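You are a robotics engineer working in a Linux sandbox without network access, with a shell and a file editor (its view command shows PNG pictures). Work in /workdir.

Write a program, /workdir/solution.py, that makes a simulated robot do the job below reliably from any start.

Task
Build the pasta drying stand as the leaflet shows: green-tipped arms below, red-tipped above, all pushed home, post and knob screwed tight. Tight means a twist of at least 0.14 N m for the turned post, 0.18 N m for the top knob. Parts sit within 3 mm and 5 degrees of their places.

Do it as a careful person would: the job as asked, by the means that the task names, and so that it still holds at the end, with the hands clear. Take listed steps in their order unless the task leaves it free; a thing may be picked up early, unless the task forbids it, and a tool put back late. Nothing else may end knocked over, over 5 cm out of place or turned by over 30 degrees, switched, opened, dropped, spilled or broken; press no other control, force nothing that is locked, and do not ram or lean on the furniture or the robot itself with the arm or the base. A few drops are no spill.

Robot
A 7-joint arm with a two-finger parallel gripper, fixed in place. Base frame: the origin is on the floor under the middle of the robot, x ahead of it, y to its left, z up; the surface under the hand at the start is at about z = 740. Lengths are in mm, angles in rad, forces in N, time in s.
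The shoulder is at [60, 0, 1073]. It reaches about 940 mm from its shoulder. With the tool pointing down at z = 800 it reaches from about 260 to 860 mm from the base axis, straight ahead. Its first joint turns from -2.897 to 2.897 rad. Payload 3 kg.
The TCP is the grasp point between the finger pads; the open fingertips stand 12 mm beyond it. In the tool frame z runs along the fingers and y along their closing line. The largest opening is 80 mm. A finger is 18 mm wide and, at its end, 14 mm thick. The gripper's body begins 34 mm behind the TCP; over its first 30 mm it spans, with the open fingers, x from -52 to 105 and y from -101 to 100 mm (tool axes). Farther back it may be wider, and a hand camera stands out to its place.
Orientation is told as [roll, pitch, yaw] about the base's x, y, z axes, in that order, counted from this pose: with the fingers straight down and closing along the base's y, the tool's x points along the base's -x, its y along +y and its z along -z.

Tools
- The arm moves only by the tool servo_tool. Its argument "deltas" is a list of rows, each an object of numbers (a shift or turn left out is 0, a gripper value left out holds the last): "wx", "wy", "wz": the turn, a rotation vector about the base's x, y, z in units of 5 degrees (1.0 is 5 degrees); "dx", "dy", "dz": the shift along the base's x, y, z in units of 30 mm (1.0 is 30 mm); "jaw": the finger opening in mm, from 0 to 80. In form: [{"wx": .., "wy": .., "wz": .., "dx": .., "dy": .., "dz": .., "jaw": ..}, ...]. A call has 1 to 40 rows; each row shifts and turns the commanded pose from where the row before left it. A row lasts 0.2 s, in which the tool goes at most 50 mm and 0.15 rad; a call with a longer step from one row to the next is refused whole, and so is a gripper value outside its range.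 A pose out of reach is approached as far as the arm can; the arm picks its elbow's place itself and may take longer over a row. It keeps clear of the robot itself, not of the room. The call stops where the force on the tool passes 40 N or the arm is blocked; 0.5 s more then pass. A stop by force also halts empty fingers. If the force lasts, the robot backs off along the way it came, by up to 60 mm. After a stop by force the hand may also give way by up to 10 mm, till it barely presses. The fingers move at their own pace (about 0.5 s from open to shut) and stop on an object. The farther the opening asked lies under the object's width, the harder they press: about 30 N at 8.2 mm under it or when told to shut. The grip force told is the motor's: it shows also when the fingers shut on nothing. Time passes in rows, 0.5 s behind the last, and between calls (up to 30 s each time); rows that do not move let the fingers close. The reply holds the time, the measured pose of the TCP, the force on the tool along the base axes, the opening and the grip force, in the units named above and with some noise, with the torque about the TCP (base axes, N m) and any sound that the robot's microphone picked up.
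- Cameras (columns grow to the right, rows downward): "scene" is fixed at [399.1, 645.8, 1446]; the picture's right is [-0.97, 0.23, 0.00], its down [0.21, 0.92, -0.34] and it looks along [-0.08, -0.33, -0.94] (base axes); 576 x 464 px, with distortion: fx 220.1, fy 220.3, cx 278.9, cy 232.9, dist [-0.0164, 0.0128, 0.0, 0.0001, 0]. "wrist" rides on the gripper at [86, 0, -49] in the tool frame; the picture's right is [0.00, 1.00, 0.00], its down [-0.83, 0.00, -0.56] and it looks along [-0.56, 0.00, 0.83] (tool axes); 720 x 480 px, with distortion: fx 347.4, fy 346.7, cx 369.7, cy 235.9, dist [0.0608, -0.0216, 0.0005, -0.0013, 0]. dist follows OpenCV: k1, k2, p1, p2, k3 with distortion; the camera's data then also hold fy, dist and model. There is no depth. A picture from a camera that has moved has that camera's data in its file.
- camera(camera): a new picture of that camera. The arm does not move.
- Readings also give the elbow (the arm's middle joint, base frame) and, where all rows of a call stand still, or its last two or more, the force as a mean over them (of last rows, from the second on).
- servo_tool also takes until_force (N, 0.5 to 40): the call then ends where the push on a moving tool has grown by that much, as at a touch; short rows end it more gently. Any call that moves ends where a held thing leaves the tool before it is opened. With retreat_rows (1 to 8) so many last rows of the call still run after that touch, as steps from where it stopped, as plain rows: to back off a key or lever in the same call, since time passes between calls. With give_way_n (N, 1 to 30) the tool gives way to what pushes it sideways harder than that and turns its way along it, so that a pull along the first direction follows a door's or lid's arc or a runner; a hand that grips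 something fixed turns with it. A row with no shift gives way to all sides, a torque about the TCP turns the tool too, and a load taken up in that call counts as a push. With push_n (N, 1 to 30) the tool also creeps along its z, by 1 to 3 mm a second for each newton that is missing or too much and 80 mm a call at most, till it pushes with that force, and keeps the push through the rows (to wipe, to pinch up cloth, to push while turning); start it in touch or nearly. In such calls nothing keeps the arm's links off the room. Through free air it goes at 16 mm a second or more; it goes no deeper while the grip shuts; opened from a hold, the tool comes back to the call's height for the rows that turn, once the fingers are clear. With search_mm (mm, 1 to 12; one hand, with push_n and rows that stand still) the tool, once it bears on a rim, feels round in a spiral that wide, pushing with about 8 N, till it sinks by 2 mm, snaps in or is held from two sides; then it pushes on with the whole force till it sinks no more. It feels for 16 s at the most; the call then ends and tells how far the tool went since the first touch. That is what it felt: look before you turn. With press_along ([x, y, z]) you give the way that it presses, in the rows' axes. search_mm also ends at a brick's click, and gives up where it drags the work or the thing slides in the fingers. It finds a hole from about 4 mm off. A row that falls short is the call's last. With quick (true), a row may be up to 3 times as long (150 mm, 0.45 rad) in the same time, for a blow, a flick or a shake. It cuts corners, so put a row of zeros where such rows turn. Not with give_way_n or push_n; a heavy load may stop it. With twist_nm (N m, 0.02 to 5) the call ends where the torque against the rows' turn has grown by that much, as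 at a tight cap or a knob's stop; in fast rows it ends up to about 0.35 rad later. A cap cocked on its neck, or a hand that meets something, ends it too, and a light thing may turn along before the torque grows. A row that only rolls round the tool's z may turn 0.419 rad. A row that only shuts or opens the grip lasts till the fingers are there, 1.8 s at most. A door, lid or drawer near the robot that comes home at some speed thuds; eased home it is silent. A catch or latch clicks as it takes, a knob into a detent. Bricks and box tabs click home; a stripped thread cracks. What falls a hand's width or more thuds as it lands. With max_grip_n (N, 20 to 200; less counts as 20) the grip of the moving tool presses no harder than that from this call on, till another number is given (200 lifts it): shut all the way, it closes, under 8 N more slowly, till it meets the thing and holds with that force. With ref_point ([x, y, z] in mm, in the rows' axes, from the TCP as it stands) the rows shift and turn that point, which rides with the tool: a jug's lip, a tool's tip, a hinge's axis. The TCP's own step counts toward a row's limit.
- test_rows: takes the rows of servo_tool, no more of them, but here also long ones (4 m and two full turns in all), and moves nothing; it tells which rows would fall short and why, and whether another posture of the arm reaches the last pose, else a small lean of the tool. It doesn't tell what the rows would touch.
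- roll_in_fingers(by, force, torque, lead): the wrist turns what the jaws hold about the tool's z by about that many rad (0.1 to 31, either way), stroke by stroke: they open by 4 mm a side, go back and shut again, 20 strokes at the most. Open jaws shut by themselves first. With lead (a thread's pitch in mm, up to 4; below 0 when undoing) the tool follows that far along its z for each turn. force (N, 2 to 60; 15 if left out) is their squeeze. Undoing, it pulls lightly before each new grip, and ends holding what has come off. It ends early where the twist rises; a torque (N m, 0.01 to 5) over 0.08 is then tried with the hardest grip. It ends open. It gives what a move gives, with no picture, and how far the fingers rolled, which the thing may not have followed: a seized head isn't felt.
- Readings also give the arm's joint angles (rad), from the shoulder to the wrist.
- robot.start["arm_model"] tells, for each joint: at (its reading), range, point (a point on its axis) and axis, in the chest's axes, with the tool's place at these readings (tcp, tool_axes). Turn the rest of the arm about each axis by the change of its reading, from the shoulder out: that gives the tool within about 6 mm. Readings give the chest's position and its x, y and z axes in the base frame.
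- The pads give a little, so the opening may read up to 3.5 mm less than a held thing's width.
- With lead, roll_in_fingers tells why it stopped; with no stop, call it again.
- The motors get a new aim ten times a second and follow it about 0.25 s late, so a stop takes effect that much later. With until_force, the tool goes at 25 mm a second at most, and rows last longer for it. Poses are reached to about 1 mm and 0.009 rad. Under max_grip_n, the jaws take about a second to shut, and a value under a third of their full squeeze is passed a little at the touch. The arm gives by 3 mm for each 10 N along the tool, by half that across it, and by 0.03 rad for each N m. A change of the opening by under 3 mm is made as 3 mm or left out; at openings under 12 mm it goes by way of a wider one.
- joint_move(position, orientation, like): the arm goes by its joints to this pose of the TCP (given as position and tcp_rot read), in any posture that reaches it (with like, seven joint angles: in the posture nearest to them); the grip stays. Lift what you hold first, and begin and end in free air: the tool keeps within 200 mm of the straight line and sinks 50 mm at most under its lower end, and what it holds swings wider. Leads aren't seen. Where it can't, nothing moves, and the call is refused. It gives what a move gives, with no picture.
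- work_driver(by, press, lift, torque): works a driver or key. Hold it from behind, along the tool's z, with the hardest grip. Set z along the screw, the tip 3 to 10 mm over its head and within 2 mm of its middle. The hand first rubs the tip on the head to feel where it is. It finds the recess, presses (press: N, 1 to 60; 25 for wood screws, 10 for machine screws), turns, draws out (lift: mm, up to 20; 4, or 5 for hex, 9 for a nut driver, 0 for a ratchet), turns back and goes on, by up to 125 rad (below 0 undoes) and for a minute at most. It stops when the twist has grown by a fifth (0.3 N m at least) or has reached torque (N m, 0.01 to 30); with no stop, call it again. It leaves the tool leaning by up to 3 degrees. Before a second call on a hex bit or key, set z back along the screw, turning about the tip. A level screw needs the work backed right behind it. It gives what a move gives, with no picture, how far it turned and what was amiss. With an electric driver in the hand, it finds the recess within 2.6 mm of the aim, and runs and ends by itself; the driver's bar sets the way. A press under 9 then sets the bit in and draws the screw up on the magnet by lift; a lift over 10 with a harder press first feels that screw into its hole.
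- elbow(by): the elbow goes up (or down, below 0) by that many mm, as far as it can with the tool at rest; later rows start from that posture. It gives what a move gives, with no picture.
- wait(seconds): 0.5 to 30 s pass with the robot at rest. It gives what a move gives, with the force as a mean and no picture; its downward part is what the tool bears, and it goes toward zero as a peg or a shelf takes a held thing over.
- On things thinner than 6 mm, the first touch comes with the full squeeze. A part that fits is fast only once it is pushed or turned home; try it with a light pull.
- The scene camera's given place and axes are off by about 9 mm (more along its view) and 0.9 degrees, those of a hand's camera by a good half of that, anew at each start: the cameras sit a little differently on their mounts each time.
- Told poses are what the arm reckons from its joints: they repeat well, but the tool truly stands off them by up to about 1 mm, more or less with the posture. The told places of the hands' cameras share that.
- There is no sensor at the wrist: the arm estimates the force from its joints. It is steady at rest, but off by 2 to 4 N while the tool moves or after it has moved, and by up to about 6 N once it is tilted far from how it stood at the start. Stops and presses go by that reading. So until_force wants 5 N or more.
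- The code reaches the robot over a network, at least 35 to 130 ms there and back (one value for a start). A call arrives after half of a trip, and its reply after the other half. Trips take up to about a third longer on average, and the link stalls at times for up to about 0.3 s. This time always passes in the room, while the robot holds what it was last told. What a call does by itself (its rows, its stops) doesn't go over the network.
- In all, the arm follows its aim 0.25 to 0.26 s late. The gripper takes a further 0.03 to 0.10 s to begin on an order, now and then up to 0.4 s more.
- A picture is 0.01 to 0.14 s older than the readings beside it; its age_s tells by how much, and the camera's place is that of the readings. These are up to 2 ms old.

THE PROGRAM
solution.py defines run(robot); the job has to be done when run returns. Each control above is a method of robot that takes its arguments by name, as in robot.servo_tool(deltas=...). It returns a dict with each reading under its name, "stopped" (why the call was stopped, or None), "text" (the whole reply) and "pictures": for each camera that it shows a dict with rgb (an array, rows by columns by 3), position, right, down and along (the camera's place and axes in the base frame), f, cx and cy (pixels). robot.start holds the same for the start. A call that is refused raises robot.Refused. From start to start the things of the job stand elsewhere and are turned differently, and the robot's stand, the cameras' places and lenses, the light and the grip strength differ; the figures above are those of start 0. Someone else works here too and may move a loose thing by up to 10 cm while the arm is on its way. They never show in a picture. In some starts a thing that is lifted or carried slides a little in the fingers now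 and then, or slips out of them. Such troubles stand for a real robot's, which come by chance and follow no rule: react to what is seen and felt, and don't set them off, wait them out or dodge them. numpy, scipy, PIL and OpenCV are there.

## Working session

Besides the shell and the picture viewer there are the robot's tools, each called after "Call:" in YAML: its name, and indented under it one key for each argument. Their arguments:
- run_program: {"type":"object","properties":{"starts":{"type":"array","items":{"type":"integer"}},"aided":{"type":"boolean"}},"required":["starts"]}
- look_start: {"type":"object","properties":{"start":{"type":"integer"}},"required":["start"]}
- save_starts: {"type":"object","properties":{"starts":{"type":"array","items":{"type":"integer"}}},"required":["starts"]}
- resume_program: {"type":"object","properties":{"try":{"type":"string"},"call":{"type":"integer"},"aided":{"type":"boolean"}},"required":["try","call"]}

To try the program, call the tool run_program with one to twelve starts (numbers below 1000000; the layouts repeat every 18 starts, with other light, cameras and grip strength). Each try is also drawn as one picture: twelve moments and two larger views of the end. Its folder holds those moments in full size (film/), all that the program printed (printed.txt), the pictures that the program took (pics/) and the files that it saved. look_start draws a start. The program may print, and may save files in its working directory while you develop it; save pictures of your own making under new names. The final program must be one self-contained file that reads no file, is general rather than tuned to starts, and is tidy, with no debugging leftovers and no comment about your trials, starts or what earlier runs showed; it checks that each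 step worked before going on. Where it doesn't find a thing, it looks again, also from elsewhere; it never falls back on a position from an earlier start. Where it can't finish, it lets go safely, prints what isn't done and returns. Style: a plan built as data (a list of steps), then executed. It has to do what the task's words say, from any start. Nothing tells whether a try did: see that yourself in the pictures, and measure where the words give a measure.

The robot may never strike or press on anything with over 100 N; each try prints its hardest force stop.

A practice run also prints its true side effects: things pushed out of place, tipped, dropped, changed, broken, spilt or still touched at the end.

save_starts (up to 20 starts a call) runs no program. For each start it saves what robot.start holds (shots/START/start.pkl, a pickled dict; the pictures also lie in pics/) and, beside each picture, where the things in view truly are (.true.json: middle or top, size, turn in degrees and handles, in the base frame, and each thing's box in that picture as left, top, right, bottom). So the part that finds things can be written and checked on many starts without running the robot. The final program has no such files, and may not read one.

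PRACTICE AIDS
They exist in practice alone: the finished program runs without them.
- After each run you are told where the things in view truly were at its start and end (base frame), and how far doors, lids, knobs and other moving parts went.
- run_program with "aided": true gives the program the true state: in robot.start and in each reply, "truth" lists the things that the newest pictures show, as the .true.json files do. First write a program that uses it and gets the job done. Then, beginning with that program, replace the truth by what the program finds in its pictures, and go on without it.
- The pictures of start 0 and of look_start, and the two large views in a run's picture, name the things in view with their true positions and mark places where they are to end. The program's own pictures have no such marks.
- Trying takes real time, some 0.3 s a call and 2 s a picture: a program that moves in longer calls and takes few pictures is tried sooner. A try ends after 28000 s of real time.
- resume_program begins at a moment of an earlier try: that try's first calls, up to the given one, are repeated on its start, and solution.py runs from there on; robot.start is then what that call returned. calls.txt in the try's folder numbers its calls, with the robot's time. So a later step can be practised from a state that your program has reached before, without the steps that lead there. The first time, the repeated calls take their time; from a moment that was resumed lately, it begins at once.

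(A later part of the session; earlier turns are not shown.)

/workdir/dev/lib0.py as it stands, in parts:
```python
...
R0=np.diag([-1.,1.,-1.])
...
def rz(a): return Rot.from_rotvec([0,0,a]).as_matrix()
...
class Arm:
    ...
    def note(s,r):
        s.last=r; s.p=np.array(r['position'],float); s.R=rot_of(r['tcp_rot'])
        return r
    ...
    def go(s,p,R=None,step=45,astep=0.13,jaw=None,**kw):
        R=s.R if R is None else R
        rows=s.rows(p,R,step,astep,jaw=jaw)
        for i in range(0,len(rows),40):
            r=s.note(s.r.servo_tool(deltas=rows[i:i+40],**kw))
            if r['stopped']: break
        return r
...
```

View /workdir/dev/m.png

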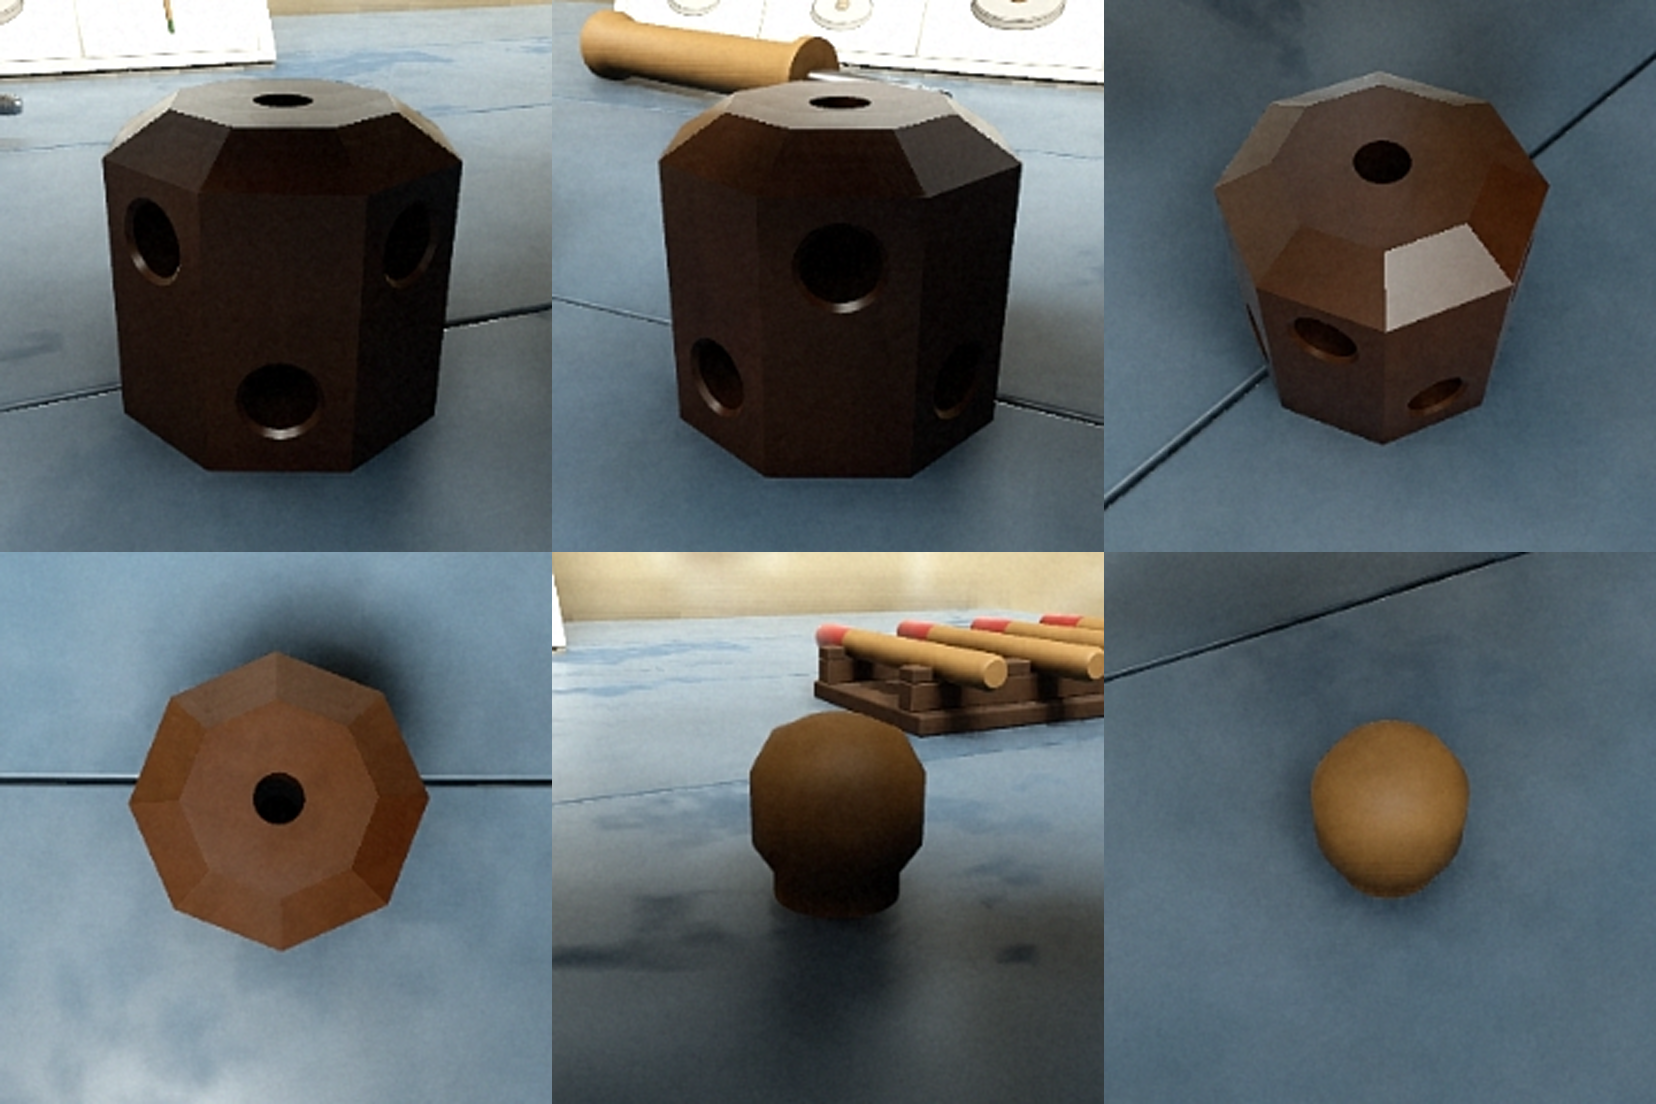

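View /workdir/dev/m2.png

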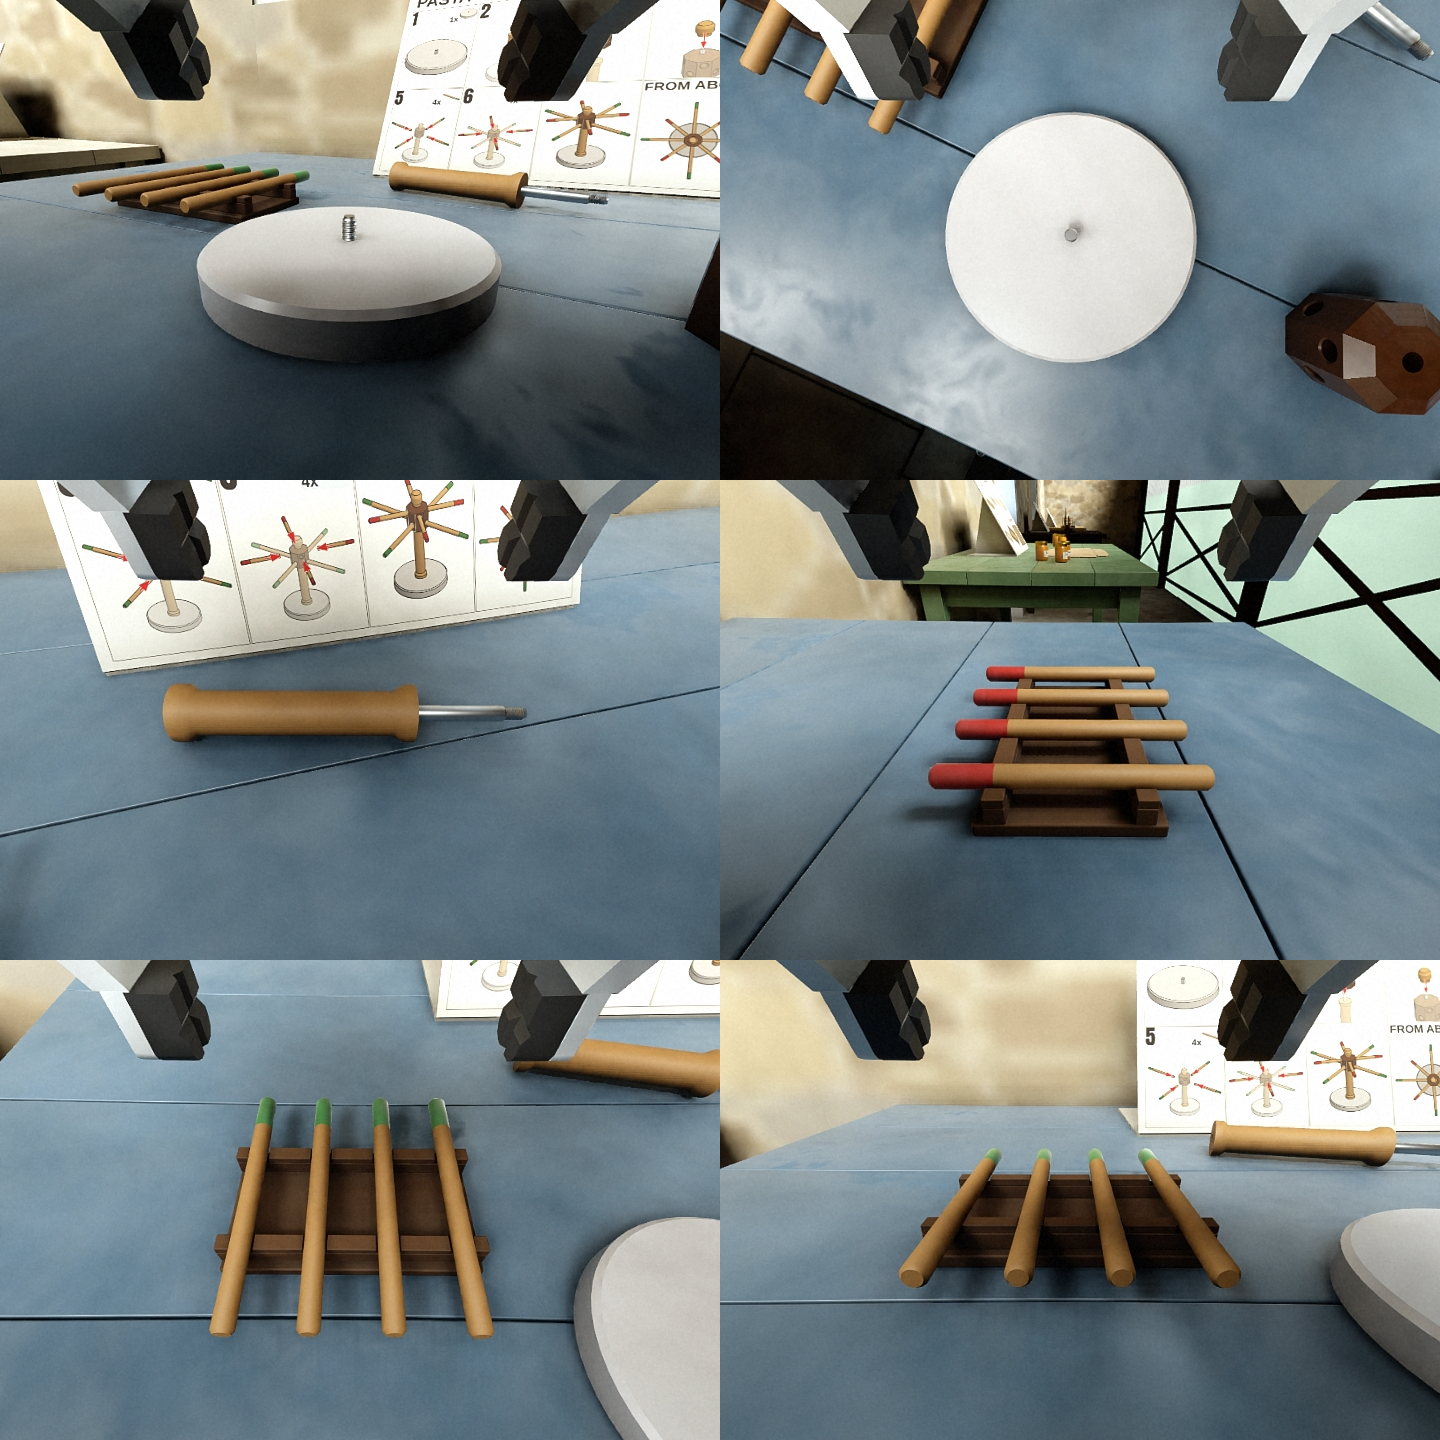

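```bash
cd /workdir; cat dev/lib0.py > solution.py; cat >> solution.py <<'E'
def run(robot):
    np.set_printoptions(precision=2,suppress=True)
    a=Arm(robot)
    def err(p,R,tag): print(tag,a.last['t'],a.p-p,(Rot.from_matrix(a.R@R.T).as_rotvec()*1000).round(1),a.last['wrist_force'],a.last['ft_torque'])
    for p,yaw in (([300,450,930],0.5),([400,560,900],2.5)):
        p=np.array(p,float); R=rz(yaw)@R0
        a.go(p,R); err(p,R,'go')
        for i in range(2): a.note(robot.servo_tool(deltas=[{}])); err(p,R,'zero')
        a.note(robot.wait(seconds=1)); err(p,R,'wait')
        for i in range(3): a.go(p,R); err(p,R,'corr')
        for i in range(8): a.note(robot.servo_tool(deltas=[dict(dx=0.01)])); err(p,R,'x+.3')
        for i in range(4): a.note(robot.servo_tool(deltas=[dict(dz=0.01)])); err(p,R,'z+.3')
        for i in range(4): a.note(robot.servo_tool(deltas=[dict(wx=0.04)])); err(p,R,'wx+3.5')
    print(robot.test_rows(deltas=[dict(dx=30)]))
E
```

```text
(no output)
```

Call:
run_program:
  starts: [1]

```text
start 1: the program ran to its end; ended at 40 s after 47 calls; force stops 0; side effects: none; picture: runs/005_start1/film.png
truly, at the start (base frame, mm): marble foot middle [242.0, 568.0, 758.0], turned 49.0 degrees; arm hub middle [383.0, 446.0, 768.0], turned 24.0 degrees; long green-tipped arm middle [121.0, 819.0, 764.0], turned -45.0 degrees; long green-tipped arm middle [151.0, 789.0, 764.0], turned -45.0 degrees; long green-tipped arm middle [181.0, 759.0, 764.0], turned -45.0 degrees; long green-tipped arm middle [211.0, 730.0, 764.0], turned -45.0 degrees; short red-tipped arm middle [588.0, 352.0, 764.0], turned -45.0 degrees; short red-tipped arm middle [618.0, 323.0, 764.0], turned -45.0 degrees; short red-tipped arm middle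 [648.0, 293.0, 764.0], turned -45.0 degrees; short red-tipped arm middle [677.0, 263.0, 764.0], turned -45.0 degrees; turned post middle [437.0, 691.0, 758.0], turned -60.0 degrees; top knob middle [412.0, 315.0, 757.0], turned -142.0 degrees
truly, at the end (base frame, mm): marble foot middle [242.0, 568.0, 758.0], turned 49.0 degrees; arm hub middle [383.0, 446.0, 768.0], turned 24.0 degrees; long green-tipped arm middle [121.0, 819.0, 764.0], turned -45.0 degrees; long green-tipped arm middle [151.0, 789.0, 764.0], turned -45.0 degrees; long green-tipped arm middle [181.0, 759.0, 764.0], turned -45.0 degrees; long green-tipped arm middle [211.0, 730.0, 764.0], turned -45.0 degrees; short red-tipped arm middle [588.0, 352.0, 764.0], turned -45.0 degrees; short red-tipped arm middle [618.0, 323.0, 764.0], turned -45.0 degrees; short red-tipped arm middle [648.0, 293.0, 764.0], turned -45.0 degrees; short red-tipped arm middle [677.0, 263.0, 764.0], turned -45.0 degrees; turned post middle [437.0, 691.0, 758.0], turned -60.0 degrees; top knob middle [412.0, 315.0, 757.0], turned -142.0 degrees; leaflet middle [611.0, 801.0, 873.0], turned -45.0 degrees
6.4 [2.8 0.3 0.3] [2.2 0.1 1. ] [2.6, -0.9, 0.2] [0.1, 0.12, -0.15]
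wx+3.5 17.2 [2.8 0.3 0.3] [2.2 0.1 1. ] [2.6, -0.9, 0.3] [0.11, 0.12, -0.15]
wx+3.5 17.9 [2.8 0.2 0.4] [12.2 -3.6  1. ] [2.4, -0.6, 0.5] [0.12, 0.08, -0.19]
wx+3.5 18.6 [2.7 0.2 0.3] [12.2 -3.6  1. ] [2.4, -0.5, 0.5] [0.1, 0.08, -0.19]
go 22.5 [1.1 0.5 0.6] [-4.4  5.8  3. ] [-0.7, -0.1, 1.1] [-0.01, -0.26, 0.02]
zero 23.2 [0.9 0.6 0.9] [-2.8  4.6 -1. ] [-0.8, -0.1, 1.1] [-0.01, -0.26, 0.03]
zero 24.0 [0.9 0.7 1. ] [-2.8  4.6 -1. ] [-0.7, -0.1, 1.1] [-0.02, -0.27, 0.03]
wait 25.5 [0.9 0.6 0.9] [-2.8  4.6 -1. ] [-0.8, 0.0, 1.0] [-0.02, -0.26, 0.03]
corr 26.2 [-0.8  0.4  0.1] [ 2.6 -8.2 -1. ] [0.6, 0.0, 0.8] [0.05, -0.13, 0.01]
corr 27.0 [ 0.3  0.  -0.4] [-2.8  4.6 -1. ] [1.1, 0.8, 1.0] [-0.07, -0.15, -0.03]
corr 27.7 [ 0.1  0.  -0.3] [-2.8  4.6 -1. ] [1.1, 0.8, 1.0] [-0.07, -0.14, -0.02]
x+.3 28.5 [ 0.1  0.  -0.3] [-2.8  4.6 -1. ] [1.0, 0.8, 1.0] [-0.07, -0.15, -0.03]
x+.3 29.2 [ 0.1  0.  -0.4] [-2.8  4.6 -1. ] [1.1, 0.7, 1.0] [-0.05, -0.15, -0.02]
x+.3 30.0 [ 1.3 -0.7 -0.5] [-2.8  4.6 -1. ] [0.6, 0.7, 1.0] [-0.1, -0.15, -0.08]
x+.3 30.7 [ 1.2 -0.7 -0.5] [-2.8  4.6 -1. ] [0.6, 0.8, 1.0] [-0.11, -0.15, -0.07]
x+.3 31.4 [ 1.2 -0.6 -0.5] [-2.8  4.6 -1. ] [0.5, 0.9, 1.0] [-0.11, -0.15, -0.08]
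x+.3 32.2 [ 2.2 -0.7 -0.5] [-2.8  4.6 -1. ] [0.5, 0.3, 0.8] [-0.05, -0.17, -0.05]
x+.3 32.9 [ 2.1 -0.7 -0.6] [-2.8  4.6 -1. ] [0.5, 0.4, 1.0] [-0.05, -0.17, -0.05]
x+.3 33.7 [ 2.1 -0.7 -0.5] [-2.8  4.6 -1. ] [0.5, 0.4, 0.8] [-0.06, -0.17, -0.05]
z+.3 34.4 [ 2.1 -0.7 -0.6] [-2.8  4.6 -1. ] [0.5, 0.3, 0.9] [-0.04, -0.17, -0.05]
z+.3 35.3 [ 2.2 -0.4 -0.1] [ 3.4  1.2 -1. ] [0.5, 0.3, 1.2] [-0.01, -0.17, -0.1]
z+.3 36.1 [ 2.5 -0.3  0.6] [ 4.2  0.6 -1. ] [0.5, 0.5, 1.5] [-0.04, -0.18, -0.1]
z+.3 36.8 [ 2.4 -0.4  1.6] [ 4.2  0.6 -1. ] [0.5, 0.4, 0.8] [-0.03, -0.18, -0.11]
wx+3.5 37.6 [ 2.3 -0.4  1.4] [ 4.2  0.6 -1. ] [0.4, 0.3, 0.9] [-0.02, -0.19, -0.1]
wx+3.5 38.3 [ 2.3 -0.4  1.4] [ 4.2  0.6 -1. ] [0.5, 0.3, 0.9] [-0.03, -0.18, -0.1]
wx+3.5 39.0 [ 2.3 -0.5  1.6] [13.8 -1.6 -1. ] [1.2, 0.1, 0.7] [-0.02, -0.12, -0.11]
wx+3.5 39.8 [ 2.3 -0.5  1.5] [13.8 -1.6 -1. ] [1.2, 0.1, 0.7] [-0.02, -0.13, -0.11]
{'stopped': None, 'text': 'would fall short: row 1 (row 1: the arm is stretched; short by 658.0 mm and 0.0 rad; no clear posture reaches the last pose from here)', 'would fall short': 'row 1 (row 1: the arm is stretched; short by 658.0 mm and 0.0 rad; no clear posture reaches the last pose from here)', 'pictures': {}}
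```

```bash
cd /workdir; cat runs/005*/printed.txt | head -60
```

```text
go 1.6 [ 0.8 -0.2 -0.1] [ 2.7 -0.8  2. ] [0.7, -0.5, 2.1] [0.07, -0.05, -0.06]
zero 2.3 [ 0.9  0.  -0.6] [ 2.7 -0.8  1. ] [1.3, -0.7, 1.2] [0.07, 0.04, -0.09]
zero 3.0 [ 0.9  0.  -0.5] [ 2.7 -0.8  1. ] [1.3, -0.8, 1.3] [0.08, 0.04, -0.09]
wait 4.6 [ 0.9  0.  -0.5] [ 2.7 -0.8  1. ] [1.3, -0.8, 1.3] [0.08, 0.03, -0.09]
corr 5.3 [-0.5  0.3  0.5] [ 2.7 -0.8  1. ] [1.4, 0.1, 0.6] [0.01, 0.03, -0.15]
corr 6.1 [-0.6 -0.6  0.2] [-5.   2.9  1. ] [1.4, 0.1, 0.8] [0.0, 0.04, -0.12]
corr 6.8 [0.5 0.8 0.1] [4. 1. 1.] [2.4, -0.1, 1.2] [0.05, 0.11, -0.12]
x+.3 7.5 [ 0.6  0.4 -0.2] [2.2 0.1 1. ] [2.3, -0.3, 1.2] [0.07, 0.11, -0.12]
x+.3 8.3 [ 0.6  0.4 -0.1] [2.2 0.1 1. ] [2.3, -0.4, 1.2] [0.08, 0.11, -0.12]
x+.3 9.0 [ 1.4  0.2 -0.2] [2.2 0.1 1. ] [2.0, -0.1, 0.9] [0.01, 0.08, -0.08]
x+.3 9.8 [ 1.4  0.2 -0.3] [2.2 0.1 1. ] [2.0, -0.1, 1.0] [0.02, 0.08, -0.08]
x+.3 10.5 [ 1.4  0.2 -0.2] [2.2 0.1 1. ] [2.1, -0.1, 1.0] [0.02, 0.08, -0.09]
x+.3 11.2 [ 2.4 -0.2 -0.1] [2.2 0.1 1. ] [2.5, 0.0, 0.7] [-0.03, 0.13, -0.07]
x+.3 12.0 [ 2.3 -0.2 -0.2] [2.2 0.1 1. ] [2.5, -0.1, 0.6] [-0.02, 0.13, -0.08]
x+.3 12.7 [ 2.3 -0.2 -0.1] [2.2 0.1 1. ] [2.6, 0.0, 0.6] [-0.02, 0.13, -0.07]
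z+.3 13.5 [ 2.3 -0.2 -0.1] [2.2 0.1 1. ] [2.5, 0.0, 0.6] [-0.03, 0.12, -0.08]
z+.3 14.2 [ 2.3 -0.1 -0.1] [2.2 0.1 1. ] [2.5, -0.1, 0.5] [-0.02, 0.12, -0.08]
z+.3 14.9 [2.7 0.3 0.2] [2.2 0.1 1. ] [2.6, -0.9, 0.3] [0.11, 0.12, -0.16]
z+.3 15.7 [2.8 0.3 0.3] [2.2 0.1 1. ] [2.5, -0.9, 0.3] [0.11, 0.12, -0.16]
wx+3.5 16.4 [2.8 0.3 0.3] [2.2 0.1 1. ] [2.6, -0.9, 0.2] [0.1, 0.12, -0.15]
wx+3.5 17.2 [2.8 0.3 0.3] [2.2 0.1 1. ] [2.6, -0.9, 0.3] [0.11, 0.12, -0.15]
wx+3.5 17.9 [2.8 0.2 0.4] [12.2 -3.6  1. ] [2.4, -0.6, 0.5] [0.12, 0.08, -0.19]
wx+3.5 18.6 [2.7 0.2 0.3] [12.2 -3.6  1. ] [2.4, -0.5, 0.5] [0.1, 0.08, -0.19]
go 22.5 [1.1 0.5 0.6] [-4.4  5.8  3. ] [-0.7, -0.1, 1.1] [-0.01, -0.26, 0.02]
zero 23.2 [0.9 0.6 0.9] [-2.8  4.6 -1. ] [-0.8, -0.1, 1.1] [-0.01, -0.26, 0.03]
zero 24.0 [0.9 0.7 1. ] [-2.8  4.6 -1. ] [-0.7, -0.1, 1.1] [-0.02, -0.27, 0.03]
wait 25.5 [0.9 0.6 0.9] [-2.8  4.6 -1. ] [-0.8, 0.0, 1.0] [-0.02, -0.26, 0.03]
corr 26.2 [-0.8  0.4  0.1] [ 2.6 -8.2 -1. ] [0.6, 0.0, 0.8] [0.05, -0.13, 0.01]
corr 27.0 [ 0.3  0.  -0.4] [-2.8  4.6 -1. ] [1.1, 0.8, 1.0] [-0.07, -0.15, -0.03]
corr 27.7 [ 0.1  0.  -0.3] [-2.8  4.6 -1. ] [1.1, 0.8, 1.0] [-0.07, -0.14, -0.02]
x+.3 28.5 [ 0.1  0.  -0.3] [-2.8  4.6 -1. ] [1.0, 0.8, 1.0] [-0.07, -0.15, -0.03]
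x+.3 29.2 [ 0.1  0.  -0.4] [-2.8  4.6 -1. ] [1.1, 0.7, 1.0] [-0.05, -0.15, -0.02]
x+.3 30.0 [ 1.3 -0.7 -0.5] [-2.8  4.6 -1. ] [0.6, 0.7, 1.0] [-0.1, -0.15, -0.08]
x+.3 30.7 [ 1.2 -0.7 -0.5] [-2.8  4.6 -1. ] [0.6, 0.8, 1.0] [-0.11, -0.15, -0.07]
x+.3 31.4 [ 1.2 -0.6 -0.5] [-2.8  4.6 -1. ] [0.5, 0.9, 1.0] [-0.11, -0.15, -0.08]
x+.3 32.2 [ 2.2 -0.7 -0.5] [-2.8  4.6 -1. ] [0.5, 0.3, 0.8] [-0.05, -0.17, -0.05]
x+.3 32.9 [ 2.1 -0.7 -0.6] [-2.8  4.6 -1. ] [0.5, 0.4, 1.0] [-0.05, -0.17, -0.05]
x+.3 33.7 [ 2.1 -0.7 -0.5] [-2.8  4.6 -1. ] [0.5, 0.4, 0.8] [-0.06, -0.17, -0.05]
z+.3 34.4 [ 2.1 -0.7 -0.6] [-2.8  4.6 -1. ] [0.5, 0.3, 0.9] [-0.04, -0.17, -0.05]
z+.3 35.3 [ 2.2 -0.4 -0.1] [ 3.4  1.2 -1. ] [0.5, 0.3, 1.2] [-0.01, -0.17, -0.1]
z+.3 36.1 [ 2.5 -0.3  0.6] [ 4.2  0.6 -1. ] [0.5, 0.5, 1.5] [-0.04, -0.18, -0.1]
z+.3 36.8 [ 2.4 -0.4  1.6] [ 4.2  0.6 -1. ] [0.5, 0.4, 0.8] [-0.03, -0.18, -0.11]
wx+3.5 37.6 [ 2.3 -0.4  1.4] [ 4.2  0.6 -1. ] [0.4, 0.3, 0.9] [-0.02, -0.19, -0.1]
wx+3.5 38.3 [ 2.3 -0.4  1.4] [ 4.2  0.6 -1. ] [0.5, 0.3, 0.9] [-0.03, -0.18, -0.1]
wx+3.5 39.0 [ 2.3 -0.5  1.6] [13.8 -1.6 -1. ] [1.2, 0.1, 0.7] [-0.02, -0.12, -0.11]
wx+3.5 39.8 [ 2.3 -0.5  1.5] [13.8 -1.6 -1. ] [1.2, 0.1, 0.7] [-0.02, -0.13, -0.11]
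{'stopped': None, 'text': 'would fall short: row 1 (row 1: the arm is stretched; short by 658.0 mm and 0.0 rad; no clear posture reaches the last pose from here)', 'would fall short': 'row 1 (row 1: the arm is stretched; short by 658.0 mm and 0.0 rad; no clear posture reaches the last pose from here)', 'pictures': {}}
```

```bash
cd /workdir; cat > dev/lib1.py <<'E'
import numpy as np, cv2, json, pickle
from scipy.spatial.transform import Rotation as Rot
np.set_printoptions(precision=2,suppress=True,linewidth=200)
R0=np.diag([-1.,1.,-1.]); UP=np.array([0,0,1.])
def unit(v):
    v=np.asarray(v,float); return v/np.linalg.norm(v)
def rot_of(rpy): return Rot.from_euler('xyz',rpy).as_matrix()@R0
def rpy_of(R): return Rot.from_matrix(R@R0).as_euler('xyz')
def rv(v): return cv2.Rodrigues(np.asarray(v,float))[0]
def rz(a): return rv([0,0,a])
def logr(R): return Rot.from_matrix(R).as_rotvec()
def hd(a): return np.array([np.cos(a),np.sin(a),0.])
def down(a): return rz(a)@R0
def frame(x,z):
    z=unit(z); x=unit(np.asarray(x,float)-z*(z@x)); return np.column_stack([x,np.cross(z,x),z])
CAM_P=np.array([86.,0,-49]); 
CAM_R=np.array([[0,1,0],[-0.8272,0,-0.5619],[-0.5619,0,0.8272]]).T
def look_pose(eye,target,down):
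    a=unit(np.asarray(target,float)-eye); d=np.asarray(down,float); d=unit(d-a*(a@d)); r=np.cross(d,a)
    R=np.column_stack([r,d,a])@CAM_R.T
    R=Rot.from_matrix(R).as_matrix()
    return np.asarray(eye,float)-R@CAM_P,R
class Kin:
    def __init__(s,start):
        m=start['arm_model']; c=np.array(start['chest position'])
        s.at=np.array(m['at']); s.lo,s.hi=np.array(m['range']).T
        s.pt=np.array(m['point'])+c; s.ax=np.array([unit(a) for a in m['axis']]); s.tcp=np.array(m['tcp'])+c
        s.R=Rot.from_matrix(np.array(m['tool_axes']).T).as_matrix()
    def fk(s,q):
        R=np.eye(3); t=np.zeros(3); P=[];A=[]
        for i in range(7):
            P.append(R@s.pt[i]+t); A.append(R@s.ax[i])
            Ri=rv(s.ax[i]*(q[i]-s.at[i])); t=t+R@(s.pt[i]-Ri@s.pt[i]); R=R@Ri
        return R@s.tcp+t,R@s.R,np.array(P),np.array(A)
    def ik(s,p,R,q,iters=60,margin=0.05,rest=None):
        q=np.array(q,float)
        for it in range(iters):
            p1,R1,P,A=s.fk(q)
            e=np.r_[(p-p1)/300,cv2.Rodrigues(R@R1.T)[0].ravel()]
            if np.linalg.norm(e)<1e-3: return q
            J=np.vstack([np.cross(A,p1-P).T/300,A.T])
            w=np.ones(7)
            for _ in range(2):
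                dq=w*((J*w).T@np.linalg.solve((J*w)@(J*w).T+1e-3*np.eye(6),e))
                w=np.where(((q<=s.lo+margin)&(dq<0))|((q>=s.hi-margin)&(dq>0)),0,w)
            q=np.clip(q+dq*min(1,0.4/(np.abs(dq).max()+1e-9)),s.lo+margin,s.hi-margin)
        return None
class Arm:
    def __init__(s,robot):
        s.r=robot; s.f=open('log.txt','w'); s.note(robot.start); s.sync(); s.n=0
    def log(s,*a): print(*a,file=s.f,flush=True)
    def st(s,tag=''):
        r=s.last; extra=[l for l in r['text'].split('\n') if not l.startswith(('t:','position','tcp_rot','wrist_force','ft_torque','finger_','joint a','elbow','chest','joints allow'))]
        s.log(tag,'t',r['t'],'p',s.p,'rpy',np.round(r['tcp_rot'],3).tolist(),'F',r['wrist_force'],'T',r['ft_torque'],'gap',r['finger_gap'],r['finger_force'],'|',r['stopped'] or '',' '.join(extra))
    def note(s,r):
        s.last=r; s.p=np.array(r['position'],float); s.R=rot_of(r['tcp_rot']); s.q=np.array(r['joint angles']); s.F=np.array(r['wrist_force']); s.T=np.array(r['ft_torque'])
        return r
    def sync(s): s.cp=s.p.copy(); s.cR=s.R.copy()
    def servo(s,rows,**kw):
        r=s.note(s.r.servo_tool(deltas=rows,**kw))
        for w in rows:
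            s.cp=s.cp+30*np.array([w.get(k,0) for k in('dx','dy','dz')]); s.cR=rv(np.radians(5)*np.array([w.get(k,0) for k in('wx','wy','wz')]))@s.cR
        if r['stopped'] or 'push_n' in kw or 'give_way_n' in kw: s.sync()
        return r
    def rows(s,d,w=(0,0,0),step=45,astep=0.13,jaw=None,n=1):
        d=np.asarray(d,float); w=np.asarray(w,float)
        n=int(max(n,np.ceil(np.linalg.norm(d)/step),np.ceil(np.linalg.norm(w)/astep)))
        d=d/n/30; w=np.degrees(w)/n/5
        row={k:float(v) for k,v in zip(('dx','dy','dz','wx','wy','wz'),np.r_[d,w])}
        if jaw is not None: row['jaw']=float(jaw)
        return [dict(row) for _ in range(n)]
    def move(s,d,w=(0,0,0),step=45,astep=0.13,jaw=None,n=1,**kw):
        rows=s.rows(d,w,step,astep,jaw,n)
        for i in range(0,len(rows),40):
            r=s.servo(rows[i:i+40],**kw)
            if r['stopped']: break
        return r
    def go(s,p,R=None,**kw):
        R=s.cR if R is None else R
        return s.move(np.asarray(p,float)-s.cp,logr(R@s.cR.T),**kw)
    def fine(s,p,R=None,off=(0,0,0),tol=0.5,n=4):
        R=s.cR.copy() if R is None else R; off=np.asarray(off,float)
        s.go(p-R@off,R)
        for i in range(n):
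            e=p-(s.p+s.R@off)
            if np.linalg.norm(e)<tol: break
            s.move(e*0.7)
    def jaw(s,j,n=1,**kw): return s.servo([dict(jaw=float(j))]*n,**kw)
    def jm(s,p,R,like=None):
        kw={} if like is None else dict(like=[float(x) for x in like])
        r=s.note(s.r.joint_move(position=[float(x) for x in p],orientation=[float(x) for x in rpy_of(R)],**kw)); s.cp=np.array(p,float); s.cR=R.copy()
        if r['stopped']: s.sync()
        return r
    def pic(s,name=None,cam='wrist'):
        r=s.r.camera(camera=cam); pic=r['pictures'][cam]
        if name: pickle.dump((pic,s.p,s.R),open(name+'.pkl','wb')); cv2.imwrite(name+'.png',cv2.rotate(pic['rgb'][...,::-1],cv2.ROTATE_180) if cam=='wrist' else pic['rgb'][...,::-1])
        if 'truth' in r: s.truth=r['truth']
        return pic
    def tr(s,*names):
        for t in s.truth:
            if any(n in t['name'] for n in names): s.log('   truth',{k:v for k,v in t.items() if k not in('box','size')})
E
cat > dev/k1.py <<'E'
exec(open('/workdir/dev/lib1.py').read())
st=pickle.load(open('/workdir/shots/0/start.pkl','rb')); K=Kin(st)
print(K.fk([1.262, 0.464, -0.059, 1.611, -0.147, 0.775, 0.499])[:2], rpy_of(K.fk([1.262, 0.464, -0.059, 1.611, -0.147, 0.775, 0.499])[1]))
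rng=np.random.default_rng(0)
for r in (380,500,650):
  for h in (840,):
    for psi in range(0,360,30):
        p=np.array([60+r*np.cos(0.8),r*np.sin(0.8),h]); R=frame(UP,hd(0.8+np.radians(psi)))
        best=None
        for k in range(25):
            q0=np.array([0.8,0.5,0,2,0,1,0])+rng.normal(size=7)*[0.5,0.3,0.5,0.3,1.5,1,2]
            q=K.ik(p,R,np.clip(q0,K.lo,K.hi))
            if q is None: continue
            _,_,P,A=K.fk(q)
            if P[3][2]<1100: continue
            m=np.minimum(q-K.lo,K.hi-q).min()
            if best is None or m>best[0]: best=(m,q,P[3][2],P[5][2])
        print(r,h,psi,best and (round(best[0],2),best[1],int(best[2]),int(best[3])))
E
time python3 dev/k1.py
```

```text
(array([ 332.52,  683.44, 1033.91]), array([[-0.66, -0.72,  0.22],
       [-0.68,  0.69,  0.23],
       [-0.32, -0.  , -0.95]])) [-0.   -0.32  0.8 ]
380 840 0 (np.float64(0.1), array([ 2.12,  0.81, -0.7 ,  2.94, -2.45,  1.6 ,  0.67]), 1244, 909)
380 840 30 (np.float64(0.24), array([-0.66,  0.7 ,  0.76,  2.8 ,  1.89,  1.18, -0.32]), 1275, 923)
380 840 60 (np.float64(0.45), array([ 0.52,  0.53, -0.27,  2.59,  1.58,  1.7 ,  0.04]), 1304, 927)
380 840 90 (np.float64(0.78), array([ 1.  ,  0.81, -0.7 ,  2.26,  1.31,  2.09,  0.06]), 1245, 927)
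380 840 120 (np.float64(0.97), array([0.36, 0.75, 0.05, 1.99, 0.68, 1.87, 0.27]), 1247, 924)
380 840 150 (np.float64(0.86), array([0.58, 0.87, 0.01, 1.73, 0.36, 2.08, 0.19]), 1213, 926)
380 840 180 (np.float64(0.81), array([ 0.83,  0.92, -0.04,  1.62,  0.01,  2.17, -0.02]), 1197, 928)
380 840 210 (np.float64(0.85), array([ 1.09,  0.87, -0.09,  1.73, -0.33,  2.06, -0.23]), 1212, 925)
380 840 240 (np.float64(0.97), array([ 1.2 ,  0.75, -0.01,  1.99, -0.69,  1.88, -0.26]), 1246, 925)
380 840 270 (np.float64(0.78), array([ 0.61,  0.8 ,  0.69,  2.26, -1.3 ,  2.08, -0.06]), 1247, 927)
380 840 300 (np.float64(0.45), array([ 1.1 ,  0.53,  0.25,  2.59, -1.58,  1.7 , -0.04]), 1305, 927)
380 840 330 (np.float64(0.22), array([ 1.77,  0.51, -0.39,  2.82, -2.01,  1.47,  0.22]), 1311, 926)
500 840 0 (np.float64(0.38), array([ 2.39, -1.32, -2.17,  2.59,  2.48,  1.14, -1.  ]), 1105, 887)
500 840 30 (np.float64(0.52), array([-0.29,  0.7 ,  0.69,  2.52,  2.11,  1.18, -0.17]), 1273, 926)
500 840 60 (np.float64(0.74), array([-0.  ,  0.66,  0.37,  2.3 ,  1.54,  1.34,  0.21]), 1274, 926)
500 840 90 (np.float64(0.95), array([0.32, 0.78, 0.07, 1.95, 1.15, 1.7 , 0.4 ]), 1239, 921)
500 840 120 (np.float64(0.74), array([0.46, 0.99, 0.01, 1.52, 0.82, 2.03, 0.45]), 1178, 919)
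500 840 150 None
500 840 180 None
500 840 210 None
500 840 240 (np.float64(0.74), array([ 1.19,  0.99, -0.07,  1.52, -0.79,  2.01, -0.47]), 1178, 918)
500 840 270 (np.float64(0.95), array([ 1.22,  0.78, -0.01,  1.95, -1.18,  1.73, -0.38]), 1240, 921)
500 840 300 (np.float64(0.74), array([ 1.65,  0.68, -0.42,  2.3 , -1.52,  1.32, -0.22]), 1272, 926)
500 840 330 (np.float64(0.55), array([ 2.2 ,  0.95, -0.93,  2.49, -2.01,  0.92,  0.31]), 1217, 924)
650 840 0 (np.float64(0.11), array([ 1.85,  1.1 , -0.92,  2.17, -2.75,  1.13,  0.69]), 1170, 908)
650 840 30 (np.float64(0.66), array([0.04, 0.83, 0.57, 2.07, 2.2 , 1.05, 0.01]), 1236, 928)
650 840 60 (np.float64(0.89), array([0.5 , 0.83, 0.  , 1.84, 1.77, 1.47, 0.46]), 1224, 918)
650 840 90 (np.float64(0.64), array([ 0.5 ,  1.09, -0.05,  1.35,  1.35,  1.81,  0.67]), 1147, 908)
650 840 120 None
650 840 150 None
650 840 180 None
650 840 210 None
650 840 240 None
650 840 270 (np.float64(0.64), array([ 1.14,  1.08, -0.  ,  1.35, -1.31,  1.78, -0.68]), 1147, 908)
650 840 300 (np.float64(0.89), array([ 0.98,  0.84,  0.14,  1.84, -1.84,  1.55, -0.47]), 1223, 918)
650 840 330 (np.float64(0.6), array([ 1.39,  0.76, -0.4 ,  2.08, -2.26,  1.15, -0.08]), 1250, 927)
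real	0m5.302s
user	0m5.339s
sys	0m0.072s
```

```bash
cd /workdir; cat dev/lib1.py > solution.py; cat >> solution.py <<'E'
def run(robot):
    a=Arm(robot); K=Kin(robot.start)
    post=np.array([416,662,758.]); yaw=np.radians(-85); foot=np.array([236,553,762.])
    ax=hd(yaw); g=post-ax*6.5; R=frame(ax,-UP)
    q=K.ik(g+[0,0,150],R,[1.0,0.5,0,1.8,0,0.9,-0.5]); a.log(q)
    a.jm(g+[0,0,150],R,q); a.st('over'); a.pic('p0')
    a.go(g+[0,0,40],jaw=55); a.fine(g); a.st('at')
    a.jaw(0); a.st('shut'); a.pic('p1')
    a.move([0,0,200]); a.st('lifted'); a.pic('p2'); a.tr('post')
    rad=np.arctan2(foot[1],foot[0]-60); R=frame(UP,hd(rad+np.radians(80)))
    p=foot+[0,0,14+100+80]
    q=K.ik(p,R,[rad-0.5,0.7,0.1,2,1.3,1.6,0.3]); a.log(q)
    a.jm(p,R,q); a.st('upright'); a.pic('p3'); a.pic('s3','scene'); a.tr('post','foot')
    a.fine(foot+[0,0,14+100+6],R); a.st('near'); a.pic('p4'); a.tr('post','foot')
    for i in range(12):
        a.move([0,0,-1.5],n=2); a.st('down')
        if a.F[2]>15: break
    a.pic('p5'); a.tr('post','foot')
E
cat > dev/last.sh <<'E'
#!/bin/bash
ls -d /workdir/runs/* | sort | tail -${1:-1}
E
chmod +x dev/last.sh
```

```text
(no output)
```

Call:
run_program:
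  starts: [3]
  aided: true

```text
start 3: the program ran to its end; ended at 25 s after 26 calls; force stops 0; side effects: pasta post is still touched; picture: runs/006_start3/film.png
truly, at the start (base frame, mm): marble foot middle [236.0, 553.0, 758.0], turned -33.0 degrees; arm hub middle [479.0, 428.0, 768.0], turned 169.0 degrees; long green-tipped arm middle [121.0, 819.0, 764.0], turned -45.0 degrees; long green-tipped arm middle [151.0, 789.0, 764.0], turned -45.0 degrees; long green-tipped arm middle [181.0, 759.0, 764.0], turned -45.0 degrees; long green-tipped arm middle [211.0, 730.0, 764.0], turned -45.0 degrees; short red-tipped arm middle [588.0, 352.0, 764.0], turned -45.0 degrees; short red-tipped arm middle [618.0, 323.0, 764.0], turned -45.0 degrees; short red-tipped arm middle [648.0, 293.0, 764.0], turned -45.0 degrees; short red-tipped arm middle [677.0, 263.0, 764.0], turned -45.0 degrees; turned post middle [416.0, 662.0, 758.0], turned -85.0 degrees; top knob middle [364.0, 365.0, 757.0], turned 55.0 degrees
truly, at the end (base frame, mm): marble foot middle [236.0, 553.0, 758.0], turned -33.0 degrees; arm hub middle [479.0, 428.0, 768.0], turned 169.0 degrees; long green-tipped arm middle [121.0, 819.0, 764.0], turned -45.0 degrees; long green-tipped arm middle [151.0, 789.0, 764.0], turned -45.0 degrees; long green-tipped arm middle [181.0, 759.0, 764.0], turned -45.0 degrees; long green-tipped arm middle [211.0, 730.0, 764.0], turned -45.0 degrees; short red-tipped arm middle [588.0, 352.0, 764.0], turned -45.0 degrees; short red-tipped arm middle [618.0, 323.0, 764.0], turned -45.0 degrees; short red-tipped arm middle [648.0, 293.0, 764.0], turned -45.0 degrees; short red-tipped arm middle [677.0, 263.0, 764.0], turned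 -45.0 degrees; turned post middle [236.0, 554.0, 874.0], turned -27.0 degrees; leaflet middle [606.0, 804.0, 873.0], turned -46.0 degrees
solution.py:114: UserWarning: Gimbal lock detected. Setting third angle to zero since it is not possible to uniquely determine all angles.
  a.jm(p,R,q); a.st('upright'); a.pic('p3'); a.pic('s3','scene'); a.tr('post','foot')
```

```bash
cd /workdir; d=$(dev/last.sh); cat $d/log.txt; tail -3 $d/calls.txt
```

```text
[ 1.05  0.84  0.04  1.21 -0.04  1.09 -0.56]
over t 3.1 p [415.5 668.5 908.2] rpy [-0.002, 0.005, 1.658] F [-0.9, 0.9, 0.0] T [0.02, -0.07, 0.02] gap 80.1 0.1 |  
at t 5.5 p [415.3 668.1 757.7] rpy [0.002, 0.002, 1.658] F [-0.6, 0.0, 0.8] T [-0.05, -0.02, -0.08] gap 55.1 0.0 |  
shut t 6.5 p [415.4 668.1 757.8] rpy [0.002, 0.002, 1.658] F [-0.2, 0.4, 1.3] T [-0.1, 0.01, -0.07] gap 27.3 27.6 |  mean force: [-0.33, 0.36, 1.18]
lifted t 8.2 p [415.3 668.4 957.8] rpy [0.002, 0.003, 1.658] F [0.6, 1.2, -0.7] T [-0.09, 0.06, -0.1] gap 27.3 28.2 |  
   truth {'name': 'turned post', 'centre': [416.0, 662.0, 958.0], 'yaw': 85.0, 'tilt': 90, 'foot_top_z': [940.0, 976.0]}
[0.77 0.58 0.13 1.95 1.36 1.64 0.62]
upright t 11.9 p [236.3 553.4 956.1] rpy [0.117, 1.569, -0.365] F [-3.6, -3.4, 0.9] T [-0.01, -0.21, -0.71] gap 27.3 27.9 |  
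   truth {'name': 'marble foot', 'centre': [236.0, 553.0, 758.0], 'yaw': -33.0, 'tilt': 0, 'foot_top_z': [740.0, 776.0]}
   truth {'name': 'turned post', 'centre': [236.0, 554.0, 963.0], 'yaw': -28.0, 'tilt': 0, 'foot_top_z': [856.0, 1070.0]}
near t 13.1 p [236.3 553.  882. ] rpy [0.407, 1.571, -0.075] F [-3.3, -1.6, 3.3] T [-0.22, -0.44, -0.35] gap 27.3 27.8 |  
   truth {'name': 'marble foot', 'centre': [236.0, 553.0, 758.0], 'yaw': -33.0, 'tilt': 0, 'foot_top_z': [740.0, 776.0]}
   truth {'name': 'turned post', 'centre': [236.0, 553.0, 889.0], 'yaw': -28.0, 'tilt': 0, 'foot_top_z': [782.0, 995.0]}
down t 14.1 p [236.  552.7 880.7] rpy [0.024, 1.569, -0.457] F [-3.4, -1.1, 3.4] T [-0.29, -0.47, -0.29] gap 27.3 27.8 |  
down t 15.2 p [236.3 552.8 879.2] rpy [0.063, 1.567, -0.419] F [-3.7, -1.2, 3.2] T [-0.28, -0.43, -0.31] gap 27.3 28.0 |  
down t 16.1 p [236.  552.6 877.6] rpy [0.098, 1.567, -0.384] F [-4.1, -1.6, 3.2] T [-0.28, -0.41, -0.33] gap 27.3 28.0 |  
down t 17.1 p [236.2 552.9 875.7] rpy [0.076, 1.567, -0.405] F [-4.5, -2.3, 2.7] T [-0.26, -0.37, -0.36] gap 27.3 27.9 |  
down t 18.1 p [235.9 552.9 874.1] rpy [0.105, 1.569, -0.377] F [-4.3, -3.1, 2.8] T [-0.25, -0.43, -0.44] gap 27.3 28.1 |  
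down t 19.1 p [235.9 552.8 872.9] rpy [-0.087, 1.569, -0.569] F [-3.9, -3.4, 2.8] T [-0.22, -0.36, -0.41] gap 27.3 28.2 |  
down t 20.1 p [235.8 553.  870.9] rpy [0.043, 1.569, -0.438] F [-4.0, -3.7, 3.2] T [-0.23, -0.4, -0.43] gap 27.3 27.8 |  
down t 21.1 p [235.8 552.9 869.3] rpy [0.049, 1.568, -0.433] F [-4.1, -3.3, 3.7] T [-0.25, -0.5, -0.42] gap 27.3 28.1 |  
down t 22.0 p [235.7 553.1 868.2] rpy [0.021, 1.569, -0.461] F [-4.1, -2.6, 3.5] T [-0.26, -0.43, -0.32] gap 27.3 27.6 |  
down t 23.0 p [235.9 553.  866.8] rpy [-0.332, 1.568, -0.812] F [-4.1, -3.4, 7.1] T [-0.4, -0.4, -0.37] gap 27.3 28.0 |  
down t 24.0 p [235.9 553.  866.8] rpy [-0.356, 1.567, -0.838] F [-4.3, -4.1, 9.9] T [-0.41, -0.38, -0.36] gap 27.3 28.1 |  
down t 25.0 p [235.9 553.  866.8] rpy [-0.366, 1.567, -0.848] F [-4.4, -5.5, 15.5] T [-0.49, -0.39, -0.33] gap 27.3 28.0 |  
   truth {'name': 'marble foot', 'centre': [236.0, 553.0, 758.0], 'yaw': -33.0, 'tilt': 0, 'foot_top_z': [740.0, 776.0]}
   truth {'name': 'turned post', 'centre': [236.0, 554.0, 874.0], 'yaw': -27.0, 'tilt': 0, 'foot_top_z': [767.0, 980.0]}
24 24.0 s servo_tool
25 25.0 s servo_tool
26 25.1 s camera
```

```bash
cd /workdir; cat dev/lib1.py > solution.py; cat >> solution.py <<'E'
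def run(robot):
    a=Arm(robot); K=Kin(pickle.load(open('/workdir/shots/3/start.pkl','rb')))
    foot=np.array([236,553,762.])
    a.move([0,0,2.5]); a.st('ease')
    a.jaw(80); a.st('open'); a.move(-a.R[:,2]*70); a.pic('p0'); a.tr('post','foot')
    a.move([0,0,170]); rad=np.arctan2(foot[1],foot[0]-60); R=down(rad)
    q=K.ik(foot+[0,0,290],R,[rad,0.2,0,2,0,1,0]); a.jm(foot+[0,0,290],R,q); a.st('over'); a.pic('p1'); a.tr('post','foot')
    a.go(foot+[0,0,240],jaw=30); a.fine(foot+[0,0,5+213-26]); a.st('at'); a.pic('p2')
    a.jaw(0); a.st('shut'); a.pic('p3'); a.tr('post','foot')
    for i in range(3):
        a.note(robot.roll_in_fingers(by=10,force=30,torque=0.2,lead=1.25)); a.sync(); a.st('roll'); a.pic('p4'); a.tr('post','foot')
E
```

```text
(no output)
```

Call:
resume_program:
  try: "006_start3"
  call: 25
  aided: true

```text
start 3: the program ran to its end; ended at 142 s after 18 calls; force stops 0; side effects: none; picture: runs/007_start3/film.png
truly, at the start (base frame, mm): marble foot middle [236.0, 553.0, 758.0], turned -33.0 degrees; arm hub middle [479.0, 428.0, 768.0], turned 169.0 degrees; long green-tipped arm middle [121.0, 819.0, 764.0], turned -45.0 degrees; long green-tipped arm middle [151.0, 789.0, 764.0], turned -45.0 degrees; long green-tipped arm middle [181.0, 759.0, 764.0], turned -45.0 degrees; long green-tipped arm middle [211.0, 730.0, 764.0], turned -45.0 degrees; short red-tipped arm middle [588.0, 352.0, 764.0], turned -45.0 degrees; short red-tipped arm middle [618.0, 323.0, 764.0], turned -45.0 degrees; short red-tipped arm middle [648.0, 293.0, 764.0], turned -45.0 degrees; short red-tipped arm middle [677.0, 263.0, 764.0], turned -45.0 degrees; turned post middle [416.0, 662.0, 758.0], turned -85.0 degrees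; top knob middle [364.0, 365.0, 757.0], turned 55.0 degrees
truly, at the end (base frame, mm): marble foot middle [235.0, 549.0, 758.0], turned -38.0 degrees; arm hub middle [479.0, 428.0, 768.0], turned 169.0 degrees; long green-tipped arm middle [121.0, 819.0, 764.0], turned -45.0 degrees; long green-tipped arm middle [151.0, 789.0, 764.0], turned -45.0 degrees; long green-tipped arm middle [181.0, 759.0, 764.0], turned -45.0 degrees; long green-tipped arm middle [211.0, 730.0, 764.0], turned -45.0 degrees; short red-tipped arm middle [588.0, 352.0, 764.0], turned -45.0 degrees; short red-tipped arm middle [618.0, 323.0, 764.0], turned -45.0 degrees; short red-tipped arm middle [648.0, 293.0, 764.0], turned -45.0 degrees; short red-tipped arm middle [677.0, 263.0, 764.0], turned -45.0 degrees; turned post middle [235.0, 549.0, 869.0], turned -22.0 degrees; top knob middle [364.0, 365.0, 757.0], turned 55.0 degrees
```

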